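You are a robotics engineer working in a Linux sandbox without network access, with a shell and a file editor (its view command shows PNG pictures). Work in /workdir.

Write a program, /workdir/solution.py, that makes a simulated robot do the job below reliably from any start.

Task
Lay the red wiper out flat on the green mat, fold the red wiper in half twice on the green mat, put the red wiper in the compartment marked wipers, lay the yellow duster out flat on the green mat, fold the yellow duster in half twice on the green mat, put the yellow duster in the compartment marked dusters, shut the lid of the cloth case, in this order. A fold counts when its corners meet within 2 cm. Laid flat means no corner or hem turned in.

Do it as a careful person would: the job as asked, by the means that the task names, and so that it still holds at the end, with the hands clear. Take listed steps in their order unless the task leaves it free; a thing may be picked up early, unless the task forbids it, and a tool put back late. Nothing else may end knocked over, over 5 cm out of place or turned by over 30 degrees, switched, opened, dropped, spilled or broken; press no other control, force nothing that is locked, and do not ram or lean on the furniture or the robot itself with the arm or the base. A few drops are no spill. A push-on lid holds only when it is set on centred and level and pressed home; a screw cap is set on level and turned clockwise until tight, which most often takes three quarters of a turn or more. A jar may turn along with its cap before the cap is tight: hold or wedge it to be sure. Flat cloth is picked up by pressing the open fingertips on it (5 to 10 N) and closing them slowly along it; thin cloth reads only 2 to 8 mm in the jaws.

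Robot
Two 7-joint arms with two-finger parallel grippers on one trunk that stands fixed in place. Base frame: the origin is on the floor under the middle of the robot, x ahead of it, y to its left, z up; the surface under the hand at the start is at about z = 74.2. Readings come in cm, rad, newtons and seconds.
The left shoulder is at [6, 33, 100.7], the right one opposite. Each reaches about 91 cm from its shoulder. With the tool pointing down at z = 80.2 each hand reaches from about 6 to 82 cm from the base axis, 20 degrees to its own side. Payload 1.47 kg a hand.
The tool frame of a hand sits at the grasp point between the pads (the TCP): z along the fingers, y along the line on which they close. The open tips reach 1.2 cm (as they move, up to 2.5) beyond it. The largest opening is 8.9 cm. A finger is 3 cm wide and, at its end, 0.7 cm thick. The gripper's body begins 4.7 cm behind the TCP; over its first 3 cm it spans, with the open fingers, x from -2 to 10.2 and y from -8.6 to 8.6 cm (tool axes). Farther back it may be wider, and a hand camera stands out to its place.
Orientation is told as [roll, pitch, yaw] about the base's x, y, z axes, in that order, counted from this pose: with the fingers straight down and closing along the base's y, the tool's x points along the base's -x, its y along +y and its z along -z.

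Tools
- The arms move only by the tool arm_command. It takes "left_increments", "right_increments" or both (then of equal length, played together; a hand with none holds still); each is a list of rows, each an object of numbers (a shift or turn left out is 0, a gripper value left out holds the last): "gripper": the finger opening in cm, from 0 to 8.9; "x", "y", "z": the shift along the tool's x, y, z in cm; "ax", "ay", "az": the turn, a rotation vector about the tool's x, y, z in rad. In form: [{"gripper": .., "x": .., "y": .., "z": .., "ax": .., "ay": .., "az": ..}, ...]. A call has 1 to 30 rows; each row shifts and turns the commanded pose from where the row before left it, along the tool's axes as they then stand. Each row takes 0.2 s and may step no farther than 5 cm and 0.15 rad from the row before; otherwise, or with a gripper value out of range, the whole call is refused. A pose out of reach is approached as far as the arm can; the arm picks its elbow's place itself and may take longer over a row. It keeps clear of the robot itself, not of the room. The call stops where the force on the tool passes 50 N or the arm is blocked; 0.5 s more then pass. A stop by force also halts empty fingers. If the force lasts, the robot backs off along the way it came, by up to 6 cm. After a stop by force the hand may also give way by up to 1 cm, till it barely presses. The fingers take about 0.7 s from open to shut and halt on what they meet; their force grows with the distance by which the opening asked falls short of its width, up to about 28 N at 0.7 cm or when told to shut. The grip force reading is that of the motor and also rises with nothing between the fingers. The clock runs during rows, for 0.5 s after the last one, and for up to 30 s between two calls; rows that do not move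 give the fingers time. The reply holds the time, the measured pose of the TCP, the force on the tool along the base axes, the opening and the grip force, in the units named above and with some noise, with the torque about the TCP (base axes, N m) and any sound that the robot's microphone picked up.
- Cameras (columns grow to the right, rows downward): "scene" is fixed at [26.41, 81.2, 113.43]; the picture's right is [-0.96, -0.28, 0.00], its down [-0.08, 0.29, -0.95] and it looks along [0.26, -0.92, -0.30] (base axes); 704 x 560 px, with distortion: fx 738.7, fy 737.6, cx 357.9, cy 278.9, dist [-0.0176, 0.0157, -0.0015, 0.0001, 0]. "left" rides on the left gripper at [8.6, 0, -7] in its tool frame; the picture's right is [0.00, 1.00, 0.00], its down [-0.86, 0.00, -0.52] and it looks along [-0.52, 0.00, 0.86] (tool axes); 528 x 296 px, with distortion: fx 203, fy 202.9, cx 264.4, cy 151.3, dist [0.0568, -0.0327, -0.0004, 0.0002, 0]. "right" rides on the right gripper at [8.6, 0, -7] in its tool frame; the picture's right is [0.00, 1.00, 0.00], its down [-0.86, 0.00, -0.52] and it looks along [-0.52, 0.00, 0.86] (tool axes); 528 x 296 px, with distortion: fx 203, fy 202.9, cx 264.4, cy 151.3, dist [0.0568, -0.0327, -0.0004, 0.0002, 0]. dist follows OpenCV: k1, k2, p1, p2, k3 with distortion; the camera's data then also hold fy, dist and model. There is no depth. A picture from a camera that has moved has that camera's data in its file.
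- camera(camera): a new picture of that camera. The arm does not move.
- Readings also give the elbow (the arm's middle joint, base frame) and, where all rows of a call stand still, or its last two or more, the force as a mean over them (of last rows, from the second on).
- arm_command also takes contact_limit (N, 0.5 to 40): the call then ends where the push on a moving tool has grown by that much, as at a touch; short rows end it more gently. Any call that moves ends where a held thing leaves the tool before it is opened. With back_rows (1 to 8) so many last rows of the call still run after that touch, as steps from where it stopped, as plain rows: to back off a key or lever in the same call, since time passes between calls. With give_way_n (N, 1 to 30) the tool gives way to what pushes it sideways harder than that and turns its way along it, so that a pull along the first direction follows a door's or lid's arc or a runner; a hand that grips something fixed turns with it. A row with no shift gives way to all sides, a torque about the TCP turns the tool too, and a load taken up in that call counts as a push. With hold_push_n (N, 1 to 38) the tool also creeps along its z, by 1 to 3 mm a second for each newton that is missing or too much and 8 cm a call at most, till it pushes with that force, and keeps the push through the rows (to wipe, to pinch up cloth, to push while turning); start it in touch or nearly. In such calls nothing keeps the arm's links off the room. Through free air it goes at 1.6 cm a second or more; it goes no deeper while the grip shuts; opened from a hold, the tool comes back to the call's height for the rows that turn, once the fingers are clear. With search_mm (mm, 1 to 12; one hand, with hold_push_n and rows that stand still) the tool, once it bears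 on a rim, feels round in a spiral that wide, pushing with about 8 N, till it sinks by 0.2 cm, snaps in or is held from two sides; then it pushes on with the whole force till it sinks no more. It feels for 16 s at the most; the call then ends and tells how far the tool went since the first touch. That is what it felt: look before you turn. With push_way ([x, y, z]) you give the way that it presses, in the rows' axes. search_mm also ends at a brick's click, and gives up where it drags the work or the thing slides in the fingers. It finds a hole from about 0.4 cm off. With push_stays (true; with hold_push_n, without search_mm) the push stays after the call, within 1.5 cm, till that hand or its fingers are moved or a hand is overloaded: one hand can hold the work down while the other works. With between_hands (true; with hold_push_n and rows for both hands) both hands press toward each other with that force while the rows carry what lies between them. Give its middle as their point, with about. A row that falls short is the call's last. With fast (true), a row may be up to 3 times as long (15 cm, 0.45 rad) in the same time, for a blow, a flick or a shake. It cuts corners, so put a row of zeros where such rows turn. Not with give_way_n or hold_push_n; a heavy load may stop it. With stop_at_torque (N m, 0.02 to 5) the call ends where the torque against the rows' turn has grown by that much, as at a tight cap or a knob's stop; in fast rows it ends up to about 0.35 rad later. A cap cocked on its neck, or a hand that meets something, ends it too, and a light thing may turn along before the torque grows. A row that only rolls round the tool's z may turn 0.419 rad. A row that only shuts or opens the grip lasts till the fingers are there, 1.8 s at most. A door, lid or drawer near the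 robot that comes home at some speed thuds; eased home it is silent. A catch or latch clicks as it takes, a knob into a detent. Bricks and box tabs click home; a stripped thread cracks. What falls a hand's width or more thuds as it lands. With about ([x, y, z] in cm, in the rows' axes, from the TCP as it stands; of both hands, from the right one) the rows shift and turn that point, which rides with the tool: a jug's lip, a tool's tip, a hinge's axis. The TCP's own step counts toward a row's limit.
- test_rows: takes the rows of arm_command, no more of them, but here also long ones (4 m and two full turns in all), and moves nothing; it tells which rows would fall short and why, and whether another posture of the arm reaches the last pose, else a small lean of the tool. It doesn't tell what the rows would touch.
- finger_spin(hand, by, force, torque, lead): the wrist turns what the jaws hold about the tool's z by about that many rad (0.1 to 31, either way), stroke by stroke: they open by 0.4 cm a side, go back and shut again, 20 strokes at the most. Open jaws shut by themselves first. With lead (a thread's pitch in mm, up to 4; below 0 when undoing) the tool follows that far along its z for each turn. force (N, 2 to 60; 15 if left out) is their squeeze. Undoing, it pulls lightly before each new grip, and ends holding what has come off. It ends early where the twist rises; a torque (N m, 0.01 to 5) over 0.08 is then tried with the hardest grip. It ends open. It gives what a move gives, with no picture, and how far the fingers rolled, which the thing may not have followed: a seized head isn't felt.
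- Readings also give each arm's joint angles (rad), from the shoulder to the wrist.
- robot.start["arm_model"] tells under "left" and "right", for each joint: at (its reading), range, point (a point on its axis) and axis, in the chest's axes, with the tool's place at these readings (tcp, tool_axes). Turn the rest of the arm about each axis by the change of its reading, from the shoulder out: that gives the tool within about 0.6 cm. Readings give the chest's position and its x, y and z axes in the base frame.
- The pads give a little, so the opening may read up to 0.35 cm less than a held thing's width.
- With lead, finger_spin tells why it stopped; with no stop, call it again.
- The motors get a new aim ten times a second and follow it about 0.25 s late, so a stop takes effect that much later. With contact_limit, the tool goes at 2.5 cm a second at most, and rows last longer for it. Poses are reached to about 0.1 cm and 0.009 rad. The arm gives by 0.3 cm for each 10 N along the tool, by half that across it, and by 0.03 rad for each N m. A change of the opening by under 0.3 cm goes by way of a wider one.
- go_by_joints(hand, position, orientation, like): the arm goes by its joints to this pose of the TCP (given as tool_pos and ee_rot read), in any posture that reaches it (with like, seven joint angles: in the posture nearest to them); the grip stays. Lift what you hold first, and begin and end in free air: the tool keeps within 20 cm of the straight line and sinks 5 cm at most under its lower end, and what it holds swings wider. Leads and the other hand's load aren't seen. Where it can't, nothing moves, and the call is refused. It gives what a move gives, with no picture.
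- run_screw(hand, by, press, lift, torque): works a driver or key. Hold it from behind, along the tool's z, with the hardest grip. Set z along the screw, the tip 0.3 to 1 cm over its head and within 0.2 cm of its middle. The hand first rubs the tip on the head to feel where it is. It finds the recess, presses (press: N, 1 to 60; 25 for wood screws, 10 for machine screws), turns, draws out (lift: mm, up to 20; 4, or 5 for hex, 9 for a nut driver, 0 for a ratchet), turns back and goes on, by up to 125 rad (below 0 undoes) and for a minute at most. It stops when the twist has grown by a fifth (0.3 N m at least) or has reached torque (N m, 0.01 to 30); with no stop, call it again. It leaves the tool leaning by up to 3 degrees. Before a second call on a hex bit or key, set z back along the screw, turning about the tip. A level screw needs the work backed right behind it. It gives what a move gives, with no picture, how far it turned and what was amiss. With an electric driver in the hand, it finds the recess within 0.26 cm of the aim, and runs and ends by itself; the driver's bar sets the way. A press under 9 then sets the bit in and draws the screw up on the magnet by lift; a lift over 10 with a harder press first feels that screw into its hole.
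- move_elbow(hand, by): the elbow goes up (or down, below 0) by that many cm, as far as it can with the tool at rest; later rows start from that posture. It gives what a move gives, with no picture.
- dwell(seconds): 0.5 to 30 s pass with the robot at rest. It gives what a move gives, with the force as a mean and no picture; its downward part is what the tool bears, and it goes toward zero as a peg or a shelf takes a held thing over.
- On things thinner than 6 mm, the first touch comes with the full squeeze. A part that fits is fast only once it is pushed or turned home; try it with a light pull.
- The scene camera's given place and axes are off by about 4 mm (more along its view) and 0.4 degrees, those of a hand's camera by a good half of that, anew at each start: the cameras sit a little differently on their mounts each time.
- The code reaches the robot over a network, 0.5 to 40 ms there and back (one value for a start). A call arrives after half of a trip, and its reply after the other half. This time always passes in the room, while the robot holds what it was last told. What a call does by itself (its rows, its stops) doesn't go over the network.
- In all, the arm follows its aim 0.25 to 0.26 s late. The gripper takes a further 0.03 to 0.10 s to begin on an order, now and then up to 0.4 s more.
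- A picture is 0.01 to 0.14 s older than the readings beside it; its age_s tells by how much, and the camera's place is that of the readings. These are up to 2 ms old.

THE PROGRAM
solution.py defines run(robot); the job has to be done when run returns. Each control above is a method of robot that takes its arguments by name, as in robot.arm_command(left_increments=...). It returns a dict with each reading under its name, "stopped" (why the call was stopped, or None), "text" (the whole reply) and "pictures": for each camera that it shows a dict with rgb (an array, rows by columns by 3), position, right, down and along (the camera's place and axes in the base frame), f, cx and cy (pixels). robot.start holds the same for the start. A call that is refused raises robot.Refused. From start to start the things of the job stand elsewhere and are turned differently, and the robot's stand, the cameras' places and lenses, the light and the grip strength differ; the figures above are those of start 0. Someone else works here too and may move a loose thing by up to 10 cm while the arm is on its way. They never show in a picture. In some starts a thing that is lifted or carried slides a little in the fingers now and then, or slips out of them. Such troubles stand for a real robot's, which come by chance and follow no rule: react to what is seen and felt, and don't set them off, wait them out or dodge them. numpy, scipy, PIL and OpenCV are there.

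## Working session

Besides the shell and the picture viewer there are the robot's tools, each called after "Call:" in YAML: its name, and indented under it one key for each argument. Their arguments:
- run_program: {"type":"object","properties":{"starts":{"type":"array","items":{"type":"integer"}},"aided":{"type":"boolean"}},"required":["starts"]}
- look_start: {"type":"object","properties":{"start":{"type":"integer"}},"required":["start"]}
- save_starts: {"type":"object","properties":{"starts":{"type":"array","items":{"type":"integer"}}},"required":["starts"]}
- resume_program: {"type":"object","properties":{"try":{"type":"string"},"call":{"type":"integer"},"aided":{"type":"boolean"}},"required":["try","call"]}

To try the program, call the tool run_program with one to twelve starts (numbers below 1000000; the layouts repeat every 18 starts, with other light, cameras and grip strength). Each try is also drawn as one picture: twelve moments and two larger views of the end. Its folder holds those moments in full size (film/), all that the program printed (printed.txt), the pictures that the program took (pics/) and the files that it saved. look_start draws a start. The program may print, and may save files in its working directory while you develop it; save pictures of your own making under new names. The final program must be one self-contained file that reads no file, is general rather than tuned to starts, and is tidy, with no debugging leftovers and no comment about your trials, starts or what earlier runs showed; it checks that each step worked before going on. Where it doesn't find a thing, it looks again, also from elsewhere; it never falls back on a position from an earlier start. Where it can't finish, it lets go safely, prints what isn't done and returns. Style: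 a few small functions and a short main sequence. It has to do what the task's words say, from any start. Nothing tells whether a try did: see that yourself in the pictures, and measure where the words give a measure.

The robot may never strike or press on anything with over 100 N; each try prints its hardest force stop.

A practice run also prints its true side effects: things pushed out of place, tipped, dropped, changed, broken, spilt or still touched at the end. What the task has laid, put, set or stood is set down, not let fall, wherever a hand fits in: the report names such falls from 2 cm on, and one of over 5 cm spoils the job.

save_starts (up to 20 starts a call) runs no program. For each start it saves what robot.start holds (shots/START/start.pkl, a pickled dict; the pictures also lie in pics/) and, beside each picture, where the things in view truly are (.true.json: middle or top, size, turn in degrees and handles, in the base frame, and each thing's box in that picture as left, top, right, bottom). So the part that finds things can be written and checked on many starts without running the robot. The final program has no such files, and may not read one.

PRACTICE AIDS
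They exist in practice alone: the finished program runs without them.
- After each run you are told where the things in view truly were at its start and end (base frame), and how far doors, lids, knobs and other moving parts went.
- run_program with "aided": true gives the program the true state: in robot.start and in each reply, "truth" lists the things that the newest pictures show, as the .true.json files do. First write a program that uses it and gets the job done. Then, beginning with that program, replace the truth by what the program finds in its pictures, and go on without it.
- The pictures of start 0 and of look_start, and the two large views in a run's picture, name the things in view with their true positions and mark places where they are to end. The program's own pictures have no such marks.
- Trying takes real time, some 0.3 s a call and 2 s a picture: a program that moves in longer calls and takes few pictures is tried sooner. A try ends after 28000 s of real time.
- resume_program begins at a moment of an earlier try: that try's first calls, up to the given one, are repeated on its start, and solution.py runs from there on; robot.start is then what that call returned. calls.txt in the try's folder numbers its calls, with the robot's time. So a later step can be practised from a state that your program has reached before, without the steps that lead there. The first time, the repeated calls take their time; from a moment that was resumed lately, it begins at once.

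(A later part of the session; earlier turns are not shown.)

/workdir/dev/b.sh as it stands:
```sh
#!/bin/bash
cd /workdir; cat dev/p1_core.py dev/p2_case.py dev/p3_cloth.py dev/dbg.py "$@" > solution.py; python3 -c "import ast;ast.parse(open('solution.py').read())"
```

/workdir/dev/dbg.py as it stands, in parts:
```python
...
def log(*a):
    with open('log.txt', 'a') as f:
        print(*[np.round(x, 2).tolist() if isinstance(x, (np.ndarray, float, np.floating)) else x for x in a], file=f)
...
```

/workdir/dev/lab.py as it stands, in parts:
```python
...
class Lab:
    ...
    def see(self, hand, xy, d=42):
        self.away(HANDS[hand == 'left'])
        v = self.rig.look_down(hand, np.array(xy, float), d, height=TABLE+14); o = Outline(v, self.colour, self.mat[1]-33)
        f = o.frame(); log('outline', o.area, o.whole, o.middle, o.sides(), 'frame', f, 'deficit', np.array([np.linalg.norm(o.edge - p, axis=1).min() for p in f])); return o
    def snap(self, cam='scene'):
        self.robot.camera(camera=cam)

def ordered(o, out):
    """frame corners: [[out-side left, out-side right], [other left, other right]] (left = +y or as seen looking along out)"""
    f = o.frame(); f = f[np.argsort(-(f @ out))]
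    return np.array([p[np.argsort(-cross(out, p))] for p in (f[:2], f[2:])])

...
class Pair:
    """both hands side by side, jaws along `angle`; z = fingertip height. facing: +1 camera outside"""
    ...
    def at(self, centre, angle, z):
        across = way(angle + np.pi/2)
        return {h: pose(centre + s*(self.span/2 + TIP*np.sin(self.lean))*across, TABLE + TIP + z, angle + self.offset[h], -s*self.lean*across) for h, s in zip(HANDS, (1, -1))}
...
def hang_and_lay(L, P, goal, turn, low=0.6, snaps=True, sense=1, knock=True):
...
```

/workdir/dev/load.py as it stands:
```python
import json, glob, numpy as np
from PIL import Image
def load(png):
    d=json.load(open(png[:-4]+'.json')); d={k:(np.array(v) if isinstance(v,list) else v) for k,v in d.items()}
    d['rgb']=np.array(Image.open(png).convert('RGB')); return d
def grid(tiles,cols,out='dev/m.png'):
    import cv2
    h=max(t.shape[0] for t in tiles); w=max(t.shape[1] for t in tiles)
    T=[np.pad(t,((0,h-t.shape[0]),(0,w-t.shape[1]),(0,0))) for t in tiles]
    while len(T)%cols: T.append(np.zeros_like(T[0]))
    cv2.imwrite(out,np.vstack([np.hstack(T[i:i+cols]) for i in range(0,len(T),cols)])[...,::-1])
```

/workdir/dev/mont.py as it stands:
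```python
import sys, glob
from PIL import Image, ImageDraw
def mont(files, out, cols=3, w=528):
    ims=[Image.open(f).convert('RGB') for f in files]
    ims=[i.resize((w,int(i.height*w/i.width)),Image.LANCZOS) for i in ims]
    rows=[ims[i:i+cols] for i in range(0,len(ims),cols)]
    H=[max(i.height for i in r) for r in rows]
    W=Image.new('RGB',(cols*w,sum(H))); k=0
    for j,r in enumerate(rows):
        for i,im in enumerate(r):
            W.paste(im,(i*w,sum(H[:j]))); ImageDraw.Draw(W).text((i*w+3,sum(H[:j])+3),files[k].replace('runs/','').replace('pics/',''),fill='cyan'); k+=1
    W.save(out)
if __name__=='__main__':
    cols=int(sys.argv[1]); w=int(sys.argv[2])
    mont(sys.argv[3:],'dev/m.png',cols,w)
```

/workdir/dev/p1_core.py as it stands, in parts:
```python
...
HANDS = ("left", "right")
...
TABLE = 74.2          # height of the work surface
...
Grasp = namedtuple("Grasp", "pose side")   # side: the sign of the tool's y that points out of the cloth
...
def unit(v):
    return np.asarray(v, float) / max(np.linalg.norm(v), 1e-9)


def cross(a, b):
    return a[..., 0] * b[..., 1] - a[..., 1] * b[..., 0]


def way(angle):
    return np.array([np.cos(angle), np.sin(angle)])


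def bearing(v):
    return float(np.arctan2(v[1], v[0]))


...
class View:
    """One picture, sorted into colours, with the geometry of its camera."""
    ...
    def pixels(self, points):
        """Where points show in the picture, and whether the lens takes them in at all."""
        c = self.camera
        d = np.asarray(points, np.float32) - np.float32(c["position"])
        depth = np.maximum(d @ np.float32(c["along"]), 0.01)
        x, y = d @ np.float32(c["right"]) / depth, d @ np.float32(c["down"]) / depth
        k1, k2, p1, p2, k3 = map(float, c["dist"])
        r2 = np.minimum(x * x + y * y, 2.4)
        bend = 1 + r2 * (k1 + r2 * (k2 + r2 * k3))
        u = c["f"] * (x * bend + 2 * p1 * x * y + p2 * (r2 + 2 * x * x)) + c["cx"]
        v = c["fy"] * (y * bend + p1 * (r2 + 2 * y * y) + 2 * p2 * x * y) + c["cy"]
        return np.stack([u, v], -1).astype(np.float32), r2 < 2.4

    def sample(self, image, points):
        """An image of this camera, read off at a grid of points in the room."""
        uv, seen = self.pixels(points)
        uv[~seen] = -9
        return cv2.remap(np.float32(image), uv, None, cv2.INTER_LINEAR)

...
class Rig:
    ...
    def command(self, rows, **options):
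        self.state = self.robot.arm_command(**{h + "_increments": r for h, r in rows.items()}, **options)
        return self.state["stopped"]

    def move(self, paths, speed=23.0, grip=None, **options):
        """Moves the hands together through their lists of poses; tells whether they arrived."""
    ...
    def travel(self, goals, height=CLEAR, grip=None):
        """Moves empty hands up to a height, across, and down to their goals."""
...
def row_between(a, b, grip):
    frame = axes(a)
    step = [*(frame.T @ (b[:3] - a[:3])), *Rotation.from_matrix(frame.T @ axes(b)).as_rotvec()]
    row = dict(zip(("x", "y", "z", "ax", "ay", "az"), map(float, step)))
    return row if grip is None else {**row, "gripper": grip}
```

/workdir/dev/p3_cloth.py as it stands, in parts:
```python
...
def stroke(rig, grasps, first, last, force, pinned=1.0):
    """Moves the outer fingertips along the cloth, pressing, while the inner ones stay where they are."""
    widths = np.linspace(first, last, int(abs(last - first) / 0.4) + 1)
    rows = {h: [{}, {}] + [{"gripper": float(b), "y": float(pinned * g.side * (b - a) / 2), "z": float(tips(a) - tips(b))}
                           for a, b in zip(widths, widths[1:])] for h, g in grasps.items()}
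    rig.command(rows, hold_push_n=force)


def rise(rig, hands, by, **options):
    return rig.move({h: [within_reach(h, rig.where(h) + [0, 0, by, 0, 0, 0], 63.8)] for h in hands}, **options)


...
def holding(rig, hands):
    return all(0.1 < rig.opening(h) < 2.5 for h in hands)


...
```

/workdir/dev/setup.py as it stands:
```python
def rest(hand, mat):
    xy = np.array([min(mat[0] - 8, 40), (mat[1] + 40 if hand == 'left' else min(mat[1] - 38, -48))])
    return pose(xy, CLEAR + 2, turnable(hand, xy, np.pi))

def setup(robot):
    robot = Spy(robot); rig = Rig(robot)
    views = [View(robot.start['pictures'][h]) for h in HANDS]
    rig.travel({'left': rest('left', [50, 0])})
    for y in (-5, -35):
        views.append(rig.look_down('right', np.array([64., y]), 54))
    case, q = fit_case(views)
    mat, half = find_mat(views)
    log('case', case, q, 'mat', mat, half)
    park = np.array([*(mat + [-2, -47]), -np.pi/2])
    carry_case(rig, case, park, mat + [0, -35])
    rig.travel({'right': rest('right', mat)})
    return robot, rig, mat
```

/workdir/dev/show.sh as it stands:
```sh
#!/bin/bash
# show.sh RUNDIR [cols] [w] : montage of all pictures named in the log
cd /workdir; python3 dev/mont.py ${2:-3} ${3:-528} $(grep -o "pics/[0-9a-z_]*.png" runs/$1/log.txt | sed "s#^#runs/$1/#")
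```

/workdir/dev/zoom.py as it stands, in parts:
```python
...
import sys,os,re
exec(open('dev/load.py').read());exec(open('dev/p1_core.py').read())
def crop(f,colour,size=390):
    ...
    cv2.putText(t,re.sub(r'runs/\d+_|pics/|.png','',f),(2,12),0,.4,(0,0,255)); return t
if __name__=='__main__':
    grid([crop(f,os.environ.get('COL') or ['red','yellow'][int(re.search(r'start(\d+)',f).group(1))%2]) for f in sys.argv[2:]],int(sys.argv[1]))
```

Call:
resume_program:
  try: "009_start9"
  call: 83
  aided: true

```text
start 9: the program ran to its end; ended at 300 s after 41 calls; force stops 0; side effects: none; picture: runs/017_start9/film.png
truly, at the start (base frame, cm): red wiper middle [45.4, 18.0, 75.9]; green mat top [58.8, -14.0, 74.2], turned -90.0 degrees; compartment marked wipers top [72.1, -13.6, 74.6], turned -167.0 degrees; yellow duster middle [67.2, 21.4, 75.8]; compartment marked dusters top [76.5, -32.0, 74.6], turned -167.0 degrees; cloth case lid middle [61.1, -25.9, 88.9], turned to 110.0 degrees (shut 0.0, open 110.0); cloth case middle [74.3, -22.8, 76.4], turned -167.0 degrees
truly, at the end (base frame, cm): red wiper middle [45.4, 18.0, 75.9]; green mat top [58.8, -14.0, 74.2], turned -90.0 degrees; yellow duster middle [52.2, -7.2, 75.4]
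truly, parts that move: cloth case lid turns from 0 (shut) to 110 (open) degrees: 110 at the start, 110 to 110 on the way, 110 at the end
```

```bash
cd /workdir; grep -v 'pic' runs/017_start9/log.txt | cut -c1-200 | tail -18; dev/show.sh 017_start9
```

```text
#19 t=255.3 real=80 l:[46.03, 1.24, 77.46] f=[0.3, -0.5, -0.5] w=1.85 j7=0.182 r:[67.84, -11.01, 77.32] f=[-0.6, -0.5, -0.7] w=1.74 j7=0.857 
#20 t=257.6 real=83 l:[48.19, 5.08, 84.53] f=[0.7, 0.2, -1.2] w=1.85 j7=0.099 r:[69.91, -7.64, 84.81] f=[0.1, 0.4, 0.8] w=1.74 j7=0.892 
#21 t=260.6 real=85 l:[39.92, 25.92, 110.06] f=[0.0, 0.3, 0.0] w=1.85 j7=0.236 
#22 t=263.0 real=86 r:[50.2, -10.0, 102.69] f=[-0.1, 0.3, -0.2] w=8.86 j7=0.665 
outline 440.96 True [53.88, -10.68] [15.88, 30.85] frame [[36.22, -10.29], [64.21, -23.92], [70.16, -11.58], [44.89, 2.34]] deficit [2.19, 0.57, 0.18, 0.16]
span 11.37
#24 t=268.8 real=91 l:[56.92, -5.38, 79.38] f=[0.7, -0.5, -0.4] w=4.05 j7=1.532 r:[50.87, -16.11, 79.38] f=[-0.6, -0.4, -0.4] w=4.01 j7=2.171 
#27 t=269.6 real=94 l:[57.07, -5.43, 77.64] f=[1.5, -0.9, 1.4] w=4.05 j7=1.527 r:[50.72, -16.21, 77.46] f=[-1.1, 0.3, 0.3] w=4.01 j7=2.128 
#28 t=278.4 real=113 l:[57.31, -5.83, 77.04] f=[1.9, -1.3, 9.3] w=0.86 j7=1.529 r:[51.01, -15.98, 77.04] f=[0.0, -1.1, 6.3] w=0.25 j7=2.126 
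#29 t=280.7 real=119 l:[56.91, -5.65, 78.72] f=[-0.4, -0.4, 0.2] w=0.19 j7=1.536 r:[50.79, -16.1, 79.07] f=[-0.7, -0.6, 0.4] w=0.25 j7=2.152 
#32 t=282.9 real=126 l:[56.97, -5.52, 93.21] f=[1.0, 1.0, -0.4] w=0.19 j7=1.587 r:[50.92, -16.16, 93.22] f=[0.3, 0.9, 0.6] w=0.25 j7=2.288 
#34 t=285.2 real=133 l:[44.1, -3.73, 93.16] f=[0.8, -0.5, -0.1] w=0.19 j7=2.164 r:[43.97, -16.19, 93.16] f=[0.3, -0.4, -0.7] w=0.25 j7=1.765 
#35 t=288.3 real=144 l:[59.93, -3.74, 77.58] f=[-0.8, -0.2, 2.4] w=0.19 j7=1.981 r:[60.04, -16.11, 77.51] f=[0.6, 0.9, 0.1] w=0.25 j7=1.564 
#36 t=289.2 real=147 l:[59.93, -3.76, 77.52] f=[0.3, -0.6, -0.2] w=1.88 j7=1.981 r:[60.02, -16.1, 77.59] f=[0.4, -0.5, -0.2] w=1.94 j7=1.564 
#37 t=291.8 real=149 l:[60.03, -3.84, 83.6] f=[0.3, 0.1, 1.0] w=1.88 j7=2.004 r:[59.93, -16.3, 83.46] f=[0.4, 0.2, -0.9] w=1.94 j7=1.604 
#38 t=296.3 real=152 l:[39.65, 25.98, 110.08] f=[-0.4, 0.3, -0.3] w=1.88 j7=0.26 
#39 t=300.2 real=154 r:[48.23, -9.97, 90.64] f=[-0.6, 1.3, 0.1] w=8.88 j7=0.817 
outline 282.04 True [53.01, -7.91] [16.59, 21.55] frame [[47.33, 4.11], [44.01, -18.54], [61.48, -16.05], [60.49, -1.26]] deficit [0.72, 3.34, 0.16, 1.05]
```

View /workdir/dev/m.png

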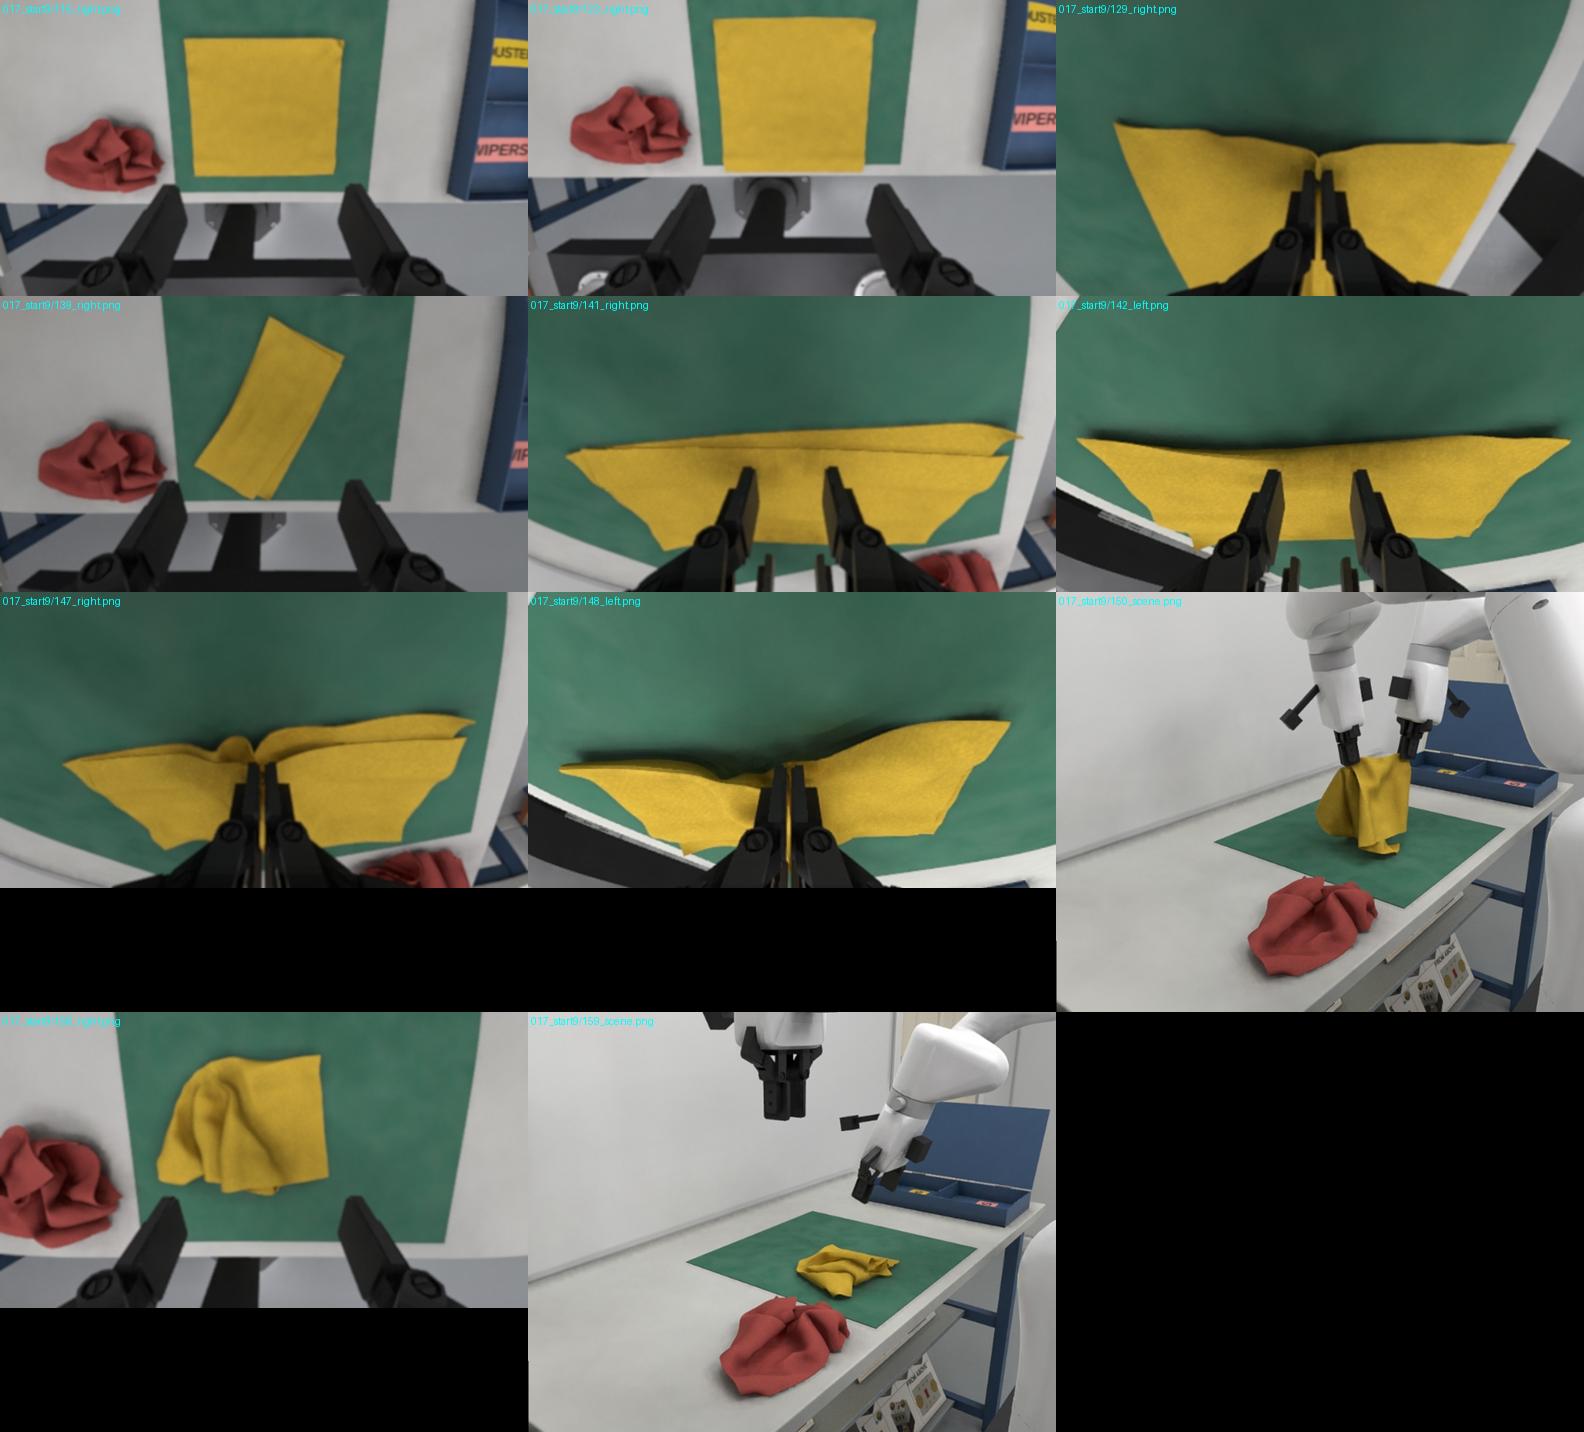

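```bash
cd /workdir
cat > dev/e16.py <<'E'
def run(robot):
    L = Lab(robot, 'yellow', [58.8, -14]); rig = L.rig
    goal = np.array([54., -10])
    o = L.see('right', goal + [2, 0], 38)
    fold, raw = ordered(o, way(1.05))
    O, E = fold.mean(0), raw.mean(0); u = unit(O - E)
    a, b = O - 0.6*u, E + 0.1*u
    c = (a + b)/2; span = np.linalg.norm(a - b); log('span', span)
    P = Pair(c, bearing(u) - np.pi/2, span, 0.0); ps = P.at(c, P.angle, 0.4)
    p = ps['right'] + [*(2.0*u), 0, 0, 0, 0]
    rig.travel({'right': p + [0, 0, 3, 0, 0, 0]}, TABLE + 12, grip=4.0); rig.move({'right': [p]}, 10)
    rig.command({'right': [{}]*3 + [row_between(p, p + [*(0.4*u), 0, 0, 0, 0], None)]*6 + [{}]}, hold_push_n=5)
    rise(rig, ['right'], 1.5, speed=6)
    rig.travel({h: p + [0, 0, 1, 0, 0, 0] for h, p in ps.items()}, TABLE + 5, grip=4.0); L.snap('right'); L.snap('left')
    rig.move({h: [p] for h, p in ps.items()}, speed=15)
    stroke(rig, {h: Grasp(p, 0) for h, p in ps.items()}, 4.0, 0, 8.0)
    rise(rig, ps, 2.5, speed=5, grip=0)
    L.snap('right'); L.snap('left')
    if not holding(rig, HANDS): return
    hang_and_lay(L, P, goal, -P.angle, 0.9)
    o = L.see('right', goal, 26); L.snap()
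E
dev/b.sh dev/setup.py dev/lab.py dev/e16.py
```

```text
(no output)
```

Call:
resume_program:
  try: "014_start9"
  call: 105
  aided: true

```text
start 9: the program ran to its end; ended at 310 s after 25 calls; force stops 0; side effects: none; picture: runs/018_start9/film.png
truly, at the start (base frame, cm): red wiper middle [45.4, 18.0, 75.9]; green mat top [58.8, -14.0, 74.2], turned -90.0 degrees; compartment marked wipers top [72.1, -13.6, 74.6], turned -167.0 degrees; yellow duster middle [67.2, 21.4, 75.8]; compartment marked dusters top [76.5, -32.0, 74.6], turned -167.0 degrees; cloth case lid middle [61.1, -25.9, 88.9], turned to 110.0 degrees (shut 0.0, open 110.0); cloth case middle [74.3, -22.8, 76.4], turned -167.0 degrees
truly, at the end (base frame, cm): red wiper middle [45.4, 18.0, 75.9]; green mat top [58.8, -14.0, 74.2], turned -90.0 degrees; yellow duster middle [52.4, -6.6, 75.4]
truly, parts that move: cloth case lid turns from 0 (shut) to 110 (open) degrees: 110 at the start, 110 to 110 on the way, 110 at the end
```

```bash
cd /workdir; grep -v 'pic' runs/018_start9/log.txt | cut -c1-200 | tail -18; dev/show.sh 018_start9
```

```text
outline 436.4 True [54.25, -10.02] [14.8, 29.85] frame [[37.59, -8.79], [63.26, -23.74], [70.58, -11.28], [45.44, 3.62]] deficit [0.82, 0.55, 0.11, 0.08]
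span 13.86
#4 t=270.7 real=5 r:[51.65, -14.49, 80.11] f=[0.1, -0.1, 0.4] w=4.01 j7=2.48 
#5 t=271.6 real=6 r:[51.44, -14.41, 77.05] f=[0.2, -0.1, 0.5] w=4.01 j7=2.492 
#6 t=274.1 real=10 r:[52.79, -12.48, 76.83] f=[-1.1, -2.9, 4.3] w=4.01 j7=2.524 
#7 t=275.0 real=11 r:[52.69, -12.39, 78.12] f=[0.4, -0.3, -0.1] w=4.01 j7=2.524 
#8 t=278.3 real=14 l:[57.84, -4.29, 78.13] f=[-0.4, -0.4, 0.2] w=3.95 j7=1.682 r:[50.52, -16.23, 78.1] f=[-0.9, 0.5, 0.2] w=4.01 j7=2.463 
#11 t=279.0 real=17 l:[57.7, -4.3, 77.18] f=[-0.4, 1.5, -0.2] w=3.95 j7=1.684 r:[50.49, -16.15, 77.15] f=[0.0, -0.6, 0.1] w=4.01 j7=2.45 
#12 t=288.5 real=39 l:[57.88, -4.41, 76.88] f=[1.3, -0.5, 6.6] w=0.77 j7=1.677 r:[50.7, -16.06, 76.86] f=[-2.0, -1.4, 10.4] w=0.24 j7=2.456 
#13 t=290.1 real=43 l:[57.73, -4.26, 78.66] f=[-0.3, -0.2, 0.3] w=0.19 j7=1.676 r:[50.45, -16.2, 78.77] f=[0.2, -0.4, 0.4] w=0.24 j7=2.459 
#16 t=292.5 real=51 l:[57.71, -4.32, 93.25] f=[0.9, 0.3, -0.9] w=0.19 j7=1.667 r:[50.49, -16.22, 93.2] f=[-0.4, 0.3, 0.3] w=0.24 j7=2.477 
#18 t=294.8 real=59 l:[43.91, -3.14, 93.11] f=[1.2, -0.1, -0.4] w=0.19 j7=2.342 r:[44.03, -16.91, 93.23] f=[-0.4, 0.5, 0.0] w=0.24 j7=1.979 
#19 t=297.9 real=68 l:[60.01, -3.03, 77.75] f=[-0.7, 0.2, 2.1] w=0.19 j7=2.15 r:[59.95, -16.79, 77.62] f=[-0.9, 1.0, 0.1] w=0.24 j7=1.819 
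#20 t=298.8 real=70 l:[60.04, -3.02, 77.65] f=[-0.8, 0.0, 0.0] w=1.91 j7=2.15 r:[59.99, -16.8, 77.63] f=[-0.8, -0.2, 0.0] w=1.95 j7=1.819 
#21 t=301.1 real=73 l:[64.13, -3.11, 84.71] f=[0.2, -0.2, 0.7] w=1.91 j7=2.119 r:[63.93, -16.99, 84.64] f=[-0.4, -0.5, 0.0] w=1.95 j7=1.801 
#22 t=305.7 real=75 l:[39.94, 26.09, 110.25] f=[0.2, 0.9, 0.1] w=1.91 j7=0.272 
#23 t=309.4 real=77 r:[48.38, -9.92, 90.76] f=[-0.6, 0.4, -0.7] w=8.86 j7=0.829 
outline 261.4 False [53.25, -7.21] [16.14, 19.44] frame [[45.0, 4.66], [47.11, -16.01], [62.98, -15.71], [60.18, -1.36]] deficit [2.32, 0.46, 1.62, 0.53]
```

View /workdir/dev/m.png

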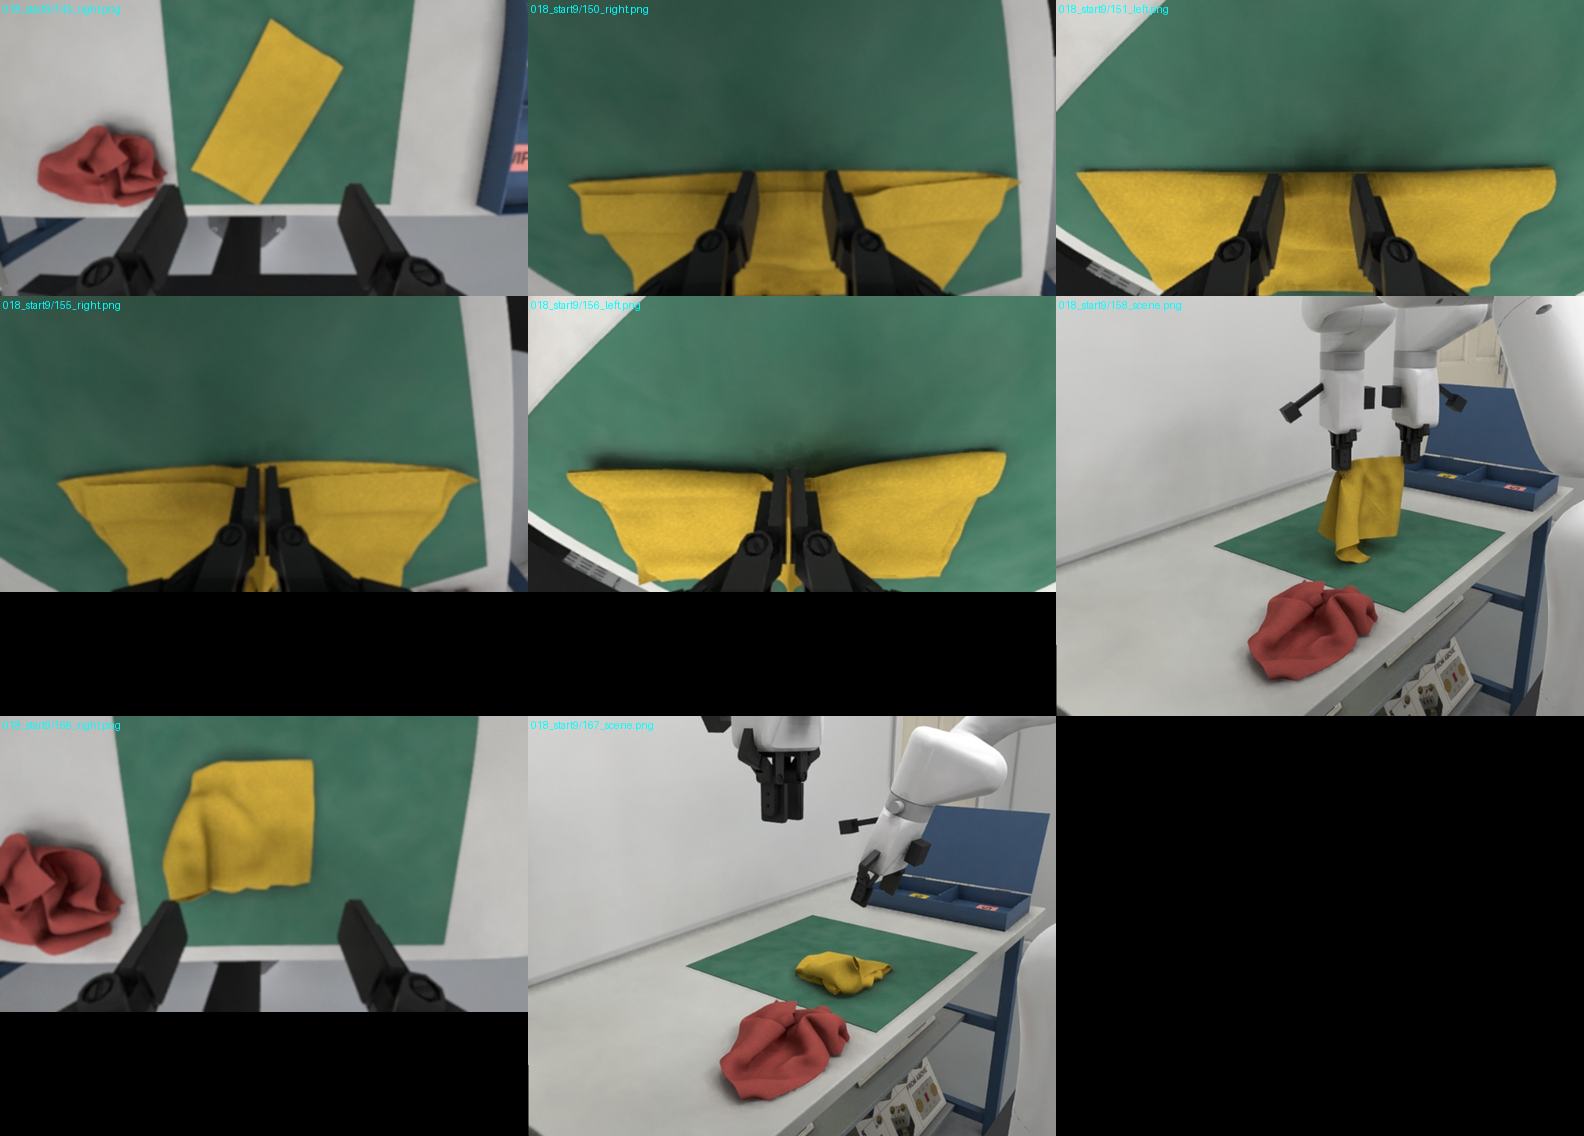

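```bash
cd /workdir && cat > dev/close.py <<'E'
# close.py pics... : top view (25 px/cm) in the hand's frame around the TCP; grid lines 1 cm apart near TCP
import sys
exec(open('dev/load.py').read());exec(open('dev/p1_core.py').read())
def close(f, z=TABLE+0.15, sc=25, X=(-7,5), Y=17):
    v=View(load(f)); c=v.camera
    ty=c['right']; tx=-0.86*c['down']-0.52*c['along']; tx=unit(tx); tz=np.cross(tx,ty)
    tcp=c['position']-8.6*tx+7*tz
    tip=tcp+2.5*tz; a=unit(tx[:2]); b=unit(ty[:2])
    s,t=np.arange(X[1],X[0],-1/sc),np.arange(-Y,Y,1/sc)
    P=np.dstack([tip[:2]+s[:,None,None]*a+t[:,None]*b,np.full((len(s),len(t)),z)])
    im=np.dstack([v.sample(c['rgb'][...,i],P) for i in range(3)]); im=np.uint8(np.clip(im*1.2,0,255)).copy()
    for k in (-1.5,0,1.5): cv2.line(im,(int((Y-1)*sc),int((X[1]-k)*sc)),(int((Y+1)*sc),int((X[1]-k)*sc)),(0,0,255),1)
    cv2.putText(im,f[5:]+' tip %.2f %.2f %.2f'%tuple(tip),(2,12),0,.4,(255,255,255))
    return im
if __name__=='__main__': grid([close(f) for f in sys.argv[1:]],2)
E
python3 dev/close.py runs/018_start9/pics/15[0156]_*.png runs/017_start9/pics/14[1278]_*.png
```

```text
(no output)
```

View /workdir/dev/m.png

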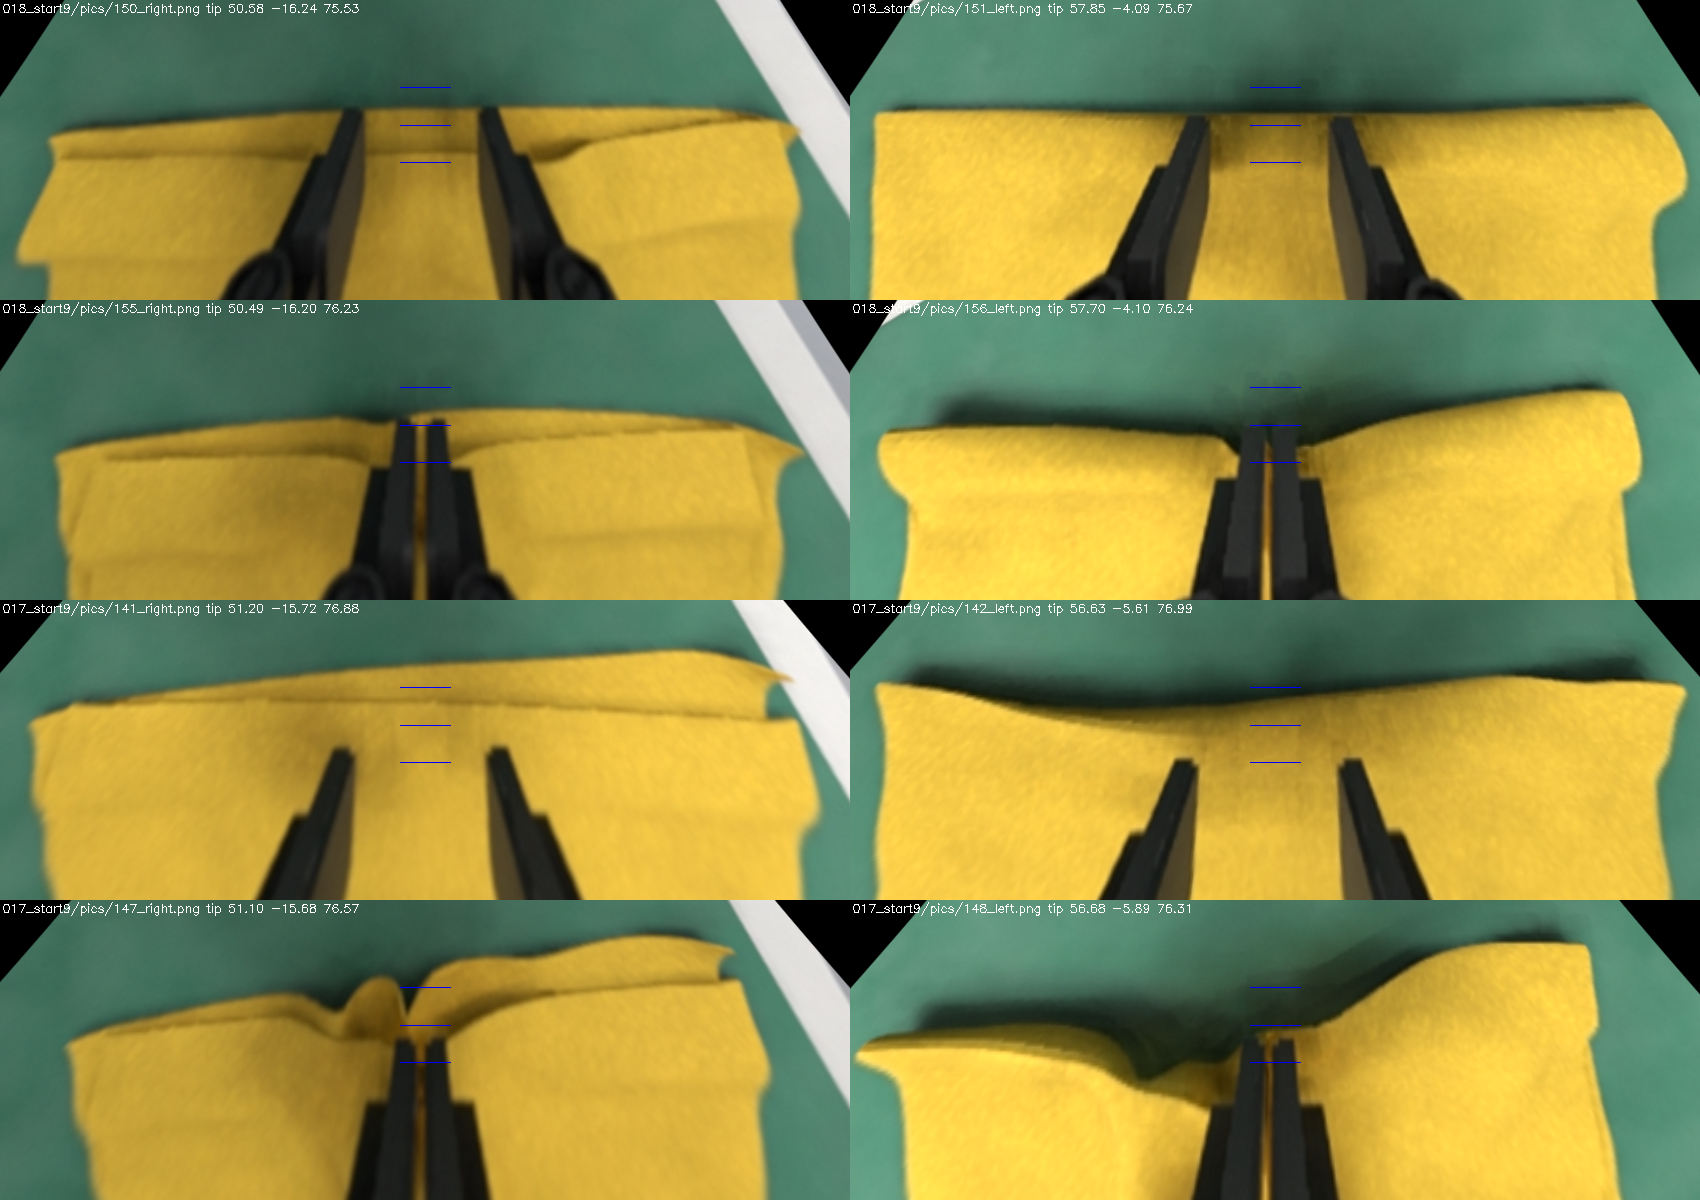

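```bash
cd /workdir
sed -i 's/E + 0.1\*u/E - 0.7*u/; s/\[\*(2.0\*u)/[*(2.8*u)/' dev/e16.py && dev/b.sh dev/setup.py dev/lab.py dev/e16.py
```

```text
(no output)
```

Call:
resume_program:
  try: "014_start9"
  call: 105
  aided: true

```text
start 9: the program ran to its end; ended at 310 s after 25 calls; force stops 0; side effects: none; picture: runs/019_start9/film.png
truly, at the start (base frame, cm): red wiper middle [45.4, 18.0, 75.9]; green mat top [58.8, -14.0, 74.2], turned -90.0 degrees; compartment marked wipers top [72.1, -13.6, 74.6], turned -167.0 degrees; yellow duster middle [67.2, 21.4, 75.8]; compartment marked dusters top [76.5, -32.0, 74.6], turned -167.0 degrees; cloth case lid middle [61.1, -25.9, 88.9], turned to 110.0 degrees (shut 0.0, open 110.0); cloth case middle [74.3, -22.8, 76.4], turned -167.0 degrees
truly, at the end (base frame, cm): red wiper middle [45.4, 18.0, 75.9]; green mat top [58.8, -14.0, 74.2], turned -90.0 degrees; yellow duster middle [55.0, -8.7, 74.8]
truly, parts that move: cloth case lid turns from 0 (shut) to 110 (open) degrees: 110 at the start, 110 to 110 on the way, 110 at the end
```

```bash
cd /workdir; grep -v 'pic' runs/019_start9/log.txt | cut -c1-200 | tail -12; dev/show.sh 019_start9
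```

```text
#8 t=278.3 real=51 l:[57.87, -4.21, 78.13] f=[-0.4, -0.4, 0.4] w=3.95 j7=1.681 r:[50.12, -16.9, 78.1] f=[-0.9, 0.5, 0.2] w=4.01 j7=2.452 
#11 t=279.0 real=58 l:[57.73, -4.38, 77.21] f=[-0.5, 1.6, 0.0] w=3.95 j7=1.684 r:[50.08, -16.84, 77.19] f=[-0.1, -0.5, 0.4] w=4.01 j7=2.44 
#12 t=288.5 real=131 l:[57.85, -4.49, 76.88] f=[0.1, 1.3, 8.5] w=0.77 j7=1.682 r:[50.16, -16.73, 76.82] f=[-1.6, -0.3, 8.8] w=0.32 j7=2.438 
#13 t=290.2 real=147 l:[57.64, -4.35, 78.67] f=[0.4, -0.6, -0.1] w=0.2 j7=1.681 r:[50.05, -16.84, 78.82] f=[0.3, 0.2, -0.3] w=0.27 j7=2.447 
#16 t=292.5 real=169 l:[57.7, -4.34, 93.33] f=[-0.1, -1.0, 0.5] w=0.2 j7=1.67 r:[50.05, -16.9, 93.13] f=[0.4, 0.8, -0.6] w=0.27 j7=2.464 
#18 t=294.8 real=190 l:[43.95, -2.7, 92.99] f=[-0.1, -0.1, 0.9] w=0.2 j7=2.33 r:[43.96, -17.32, 93.28] f=[0.3, -0.2, -0.5] w=0.27 j7=1.97 
#19 t=298.0 real=220 l:[60.1, -2.55, 77.7] f=[-0.8, 0.6, 1.5] w=0.2 j7=2.142 r:[59.94, -17.29, 77.59] f=[0.4, 1.0, -1.0] w=0.27 j7=1.808 
#20 t=298.9 real=228 l:[60.02, -2.59, 77.66] f=[0.2, 0.6, -0.8] w=1.92 j7=2.143 r:[59.94, -17.3, 77.59] f=[-0.2, 0.0, 0.4] w=1.99 j7=1.808 
#21 t=301.2 real=240 l:[64.04, -2.61, 84.75] f=[-0.2, 0.9, 0.2] w=1.92 j7=2.115 r:[63.95, -17.32, 84.67] f=[0.8, -0.6, 0.1] w=1.99 j7=1.805 
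#22 t=305.7 real=246 l:[40.12, 25.97, 110.35] f=[-0.5, -0.2, 0.3] w=1.92 j7=0.264 
#23 t=309.5 real=252 r:[48.23, -10.05, 90.8] f=[0.1, -0.2, 0.6] w=8.86 j7=0.82 
outline 225.16 True [55.21, -8.65] [15.23, 15.28] frame [[46.84, -15.16], [61.79, -16.97], [63.47, -2.43], [48.83, -0.12]] deficit [1.33, 0.31, 0.6, 0.45]
```

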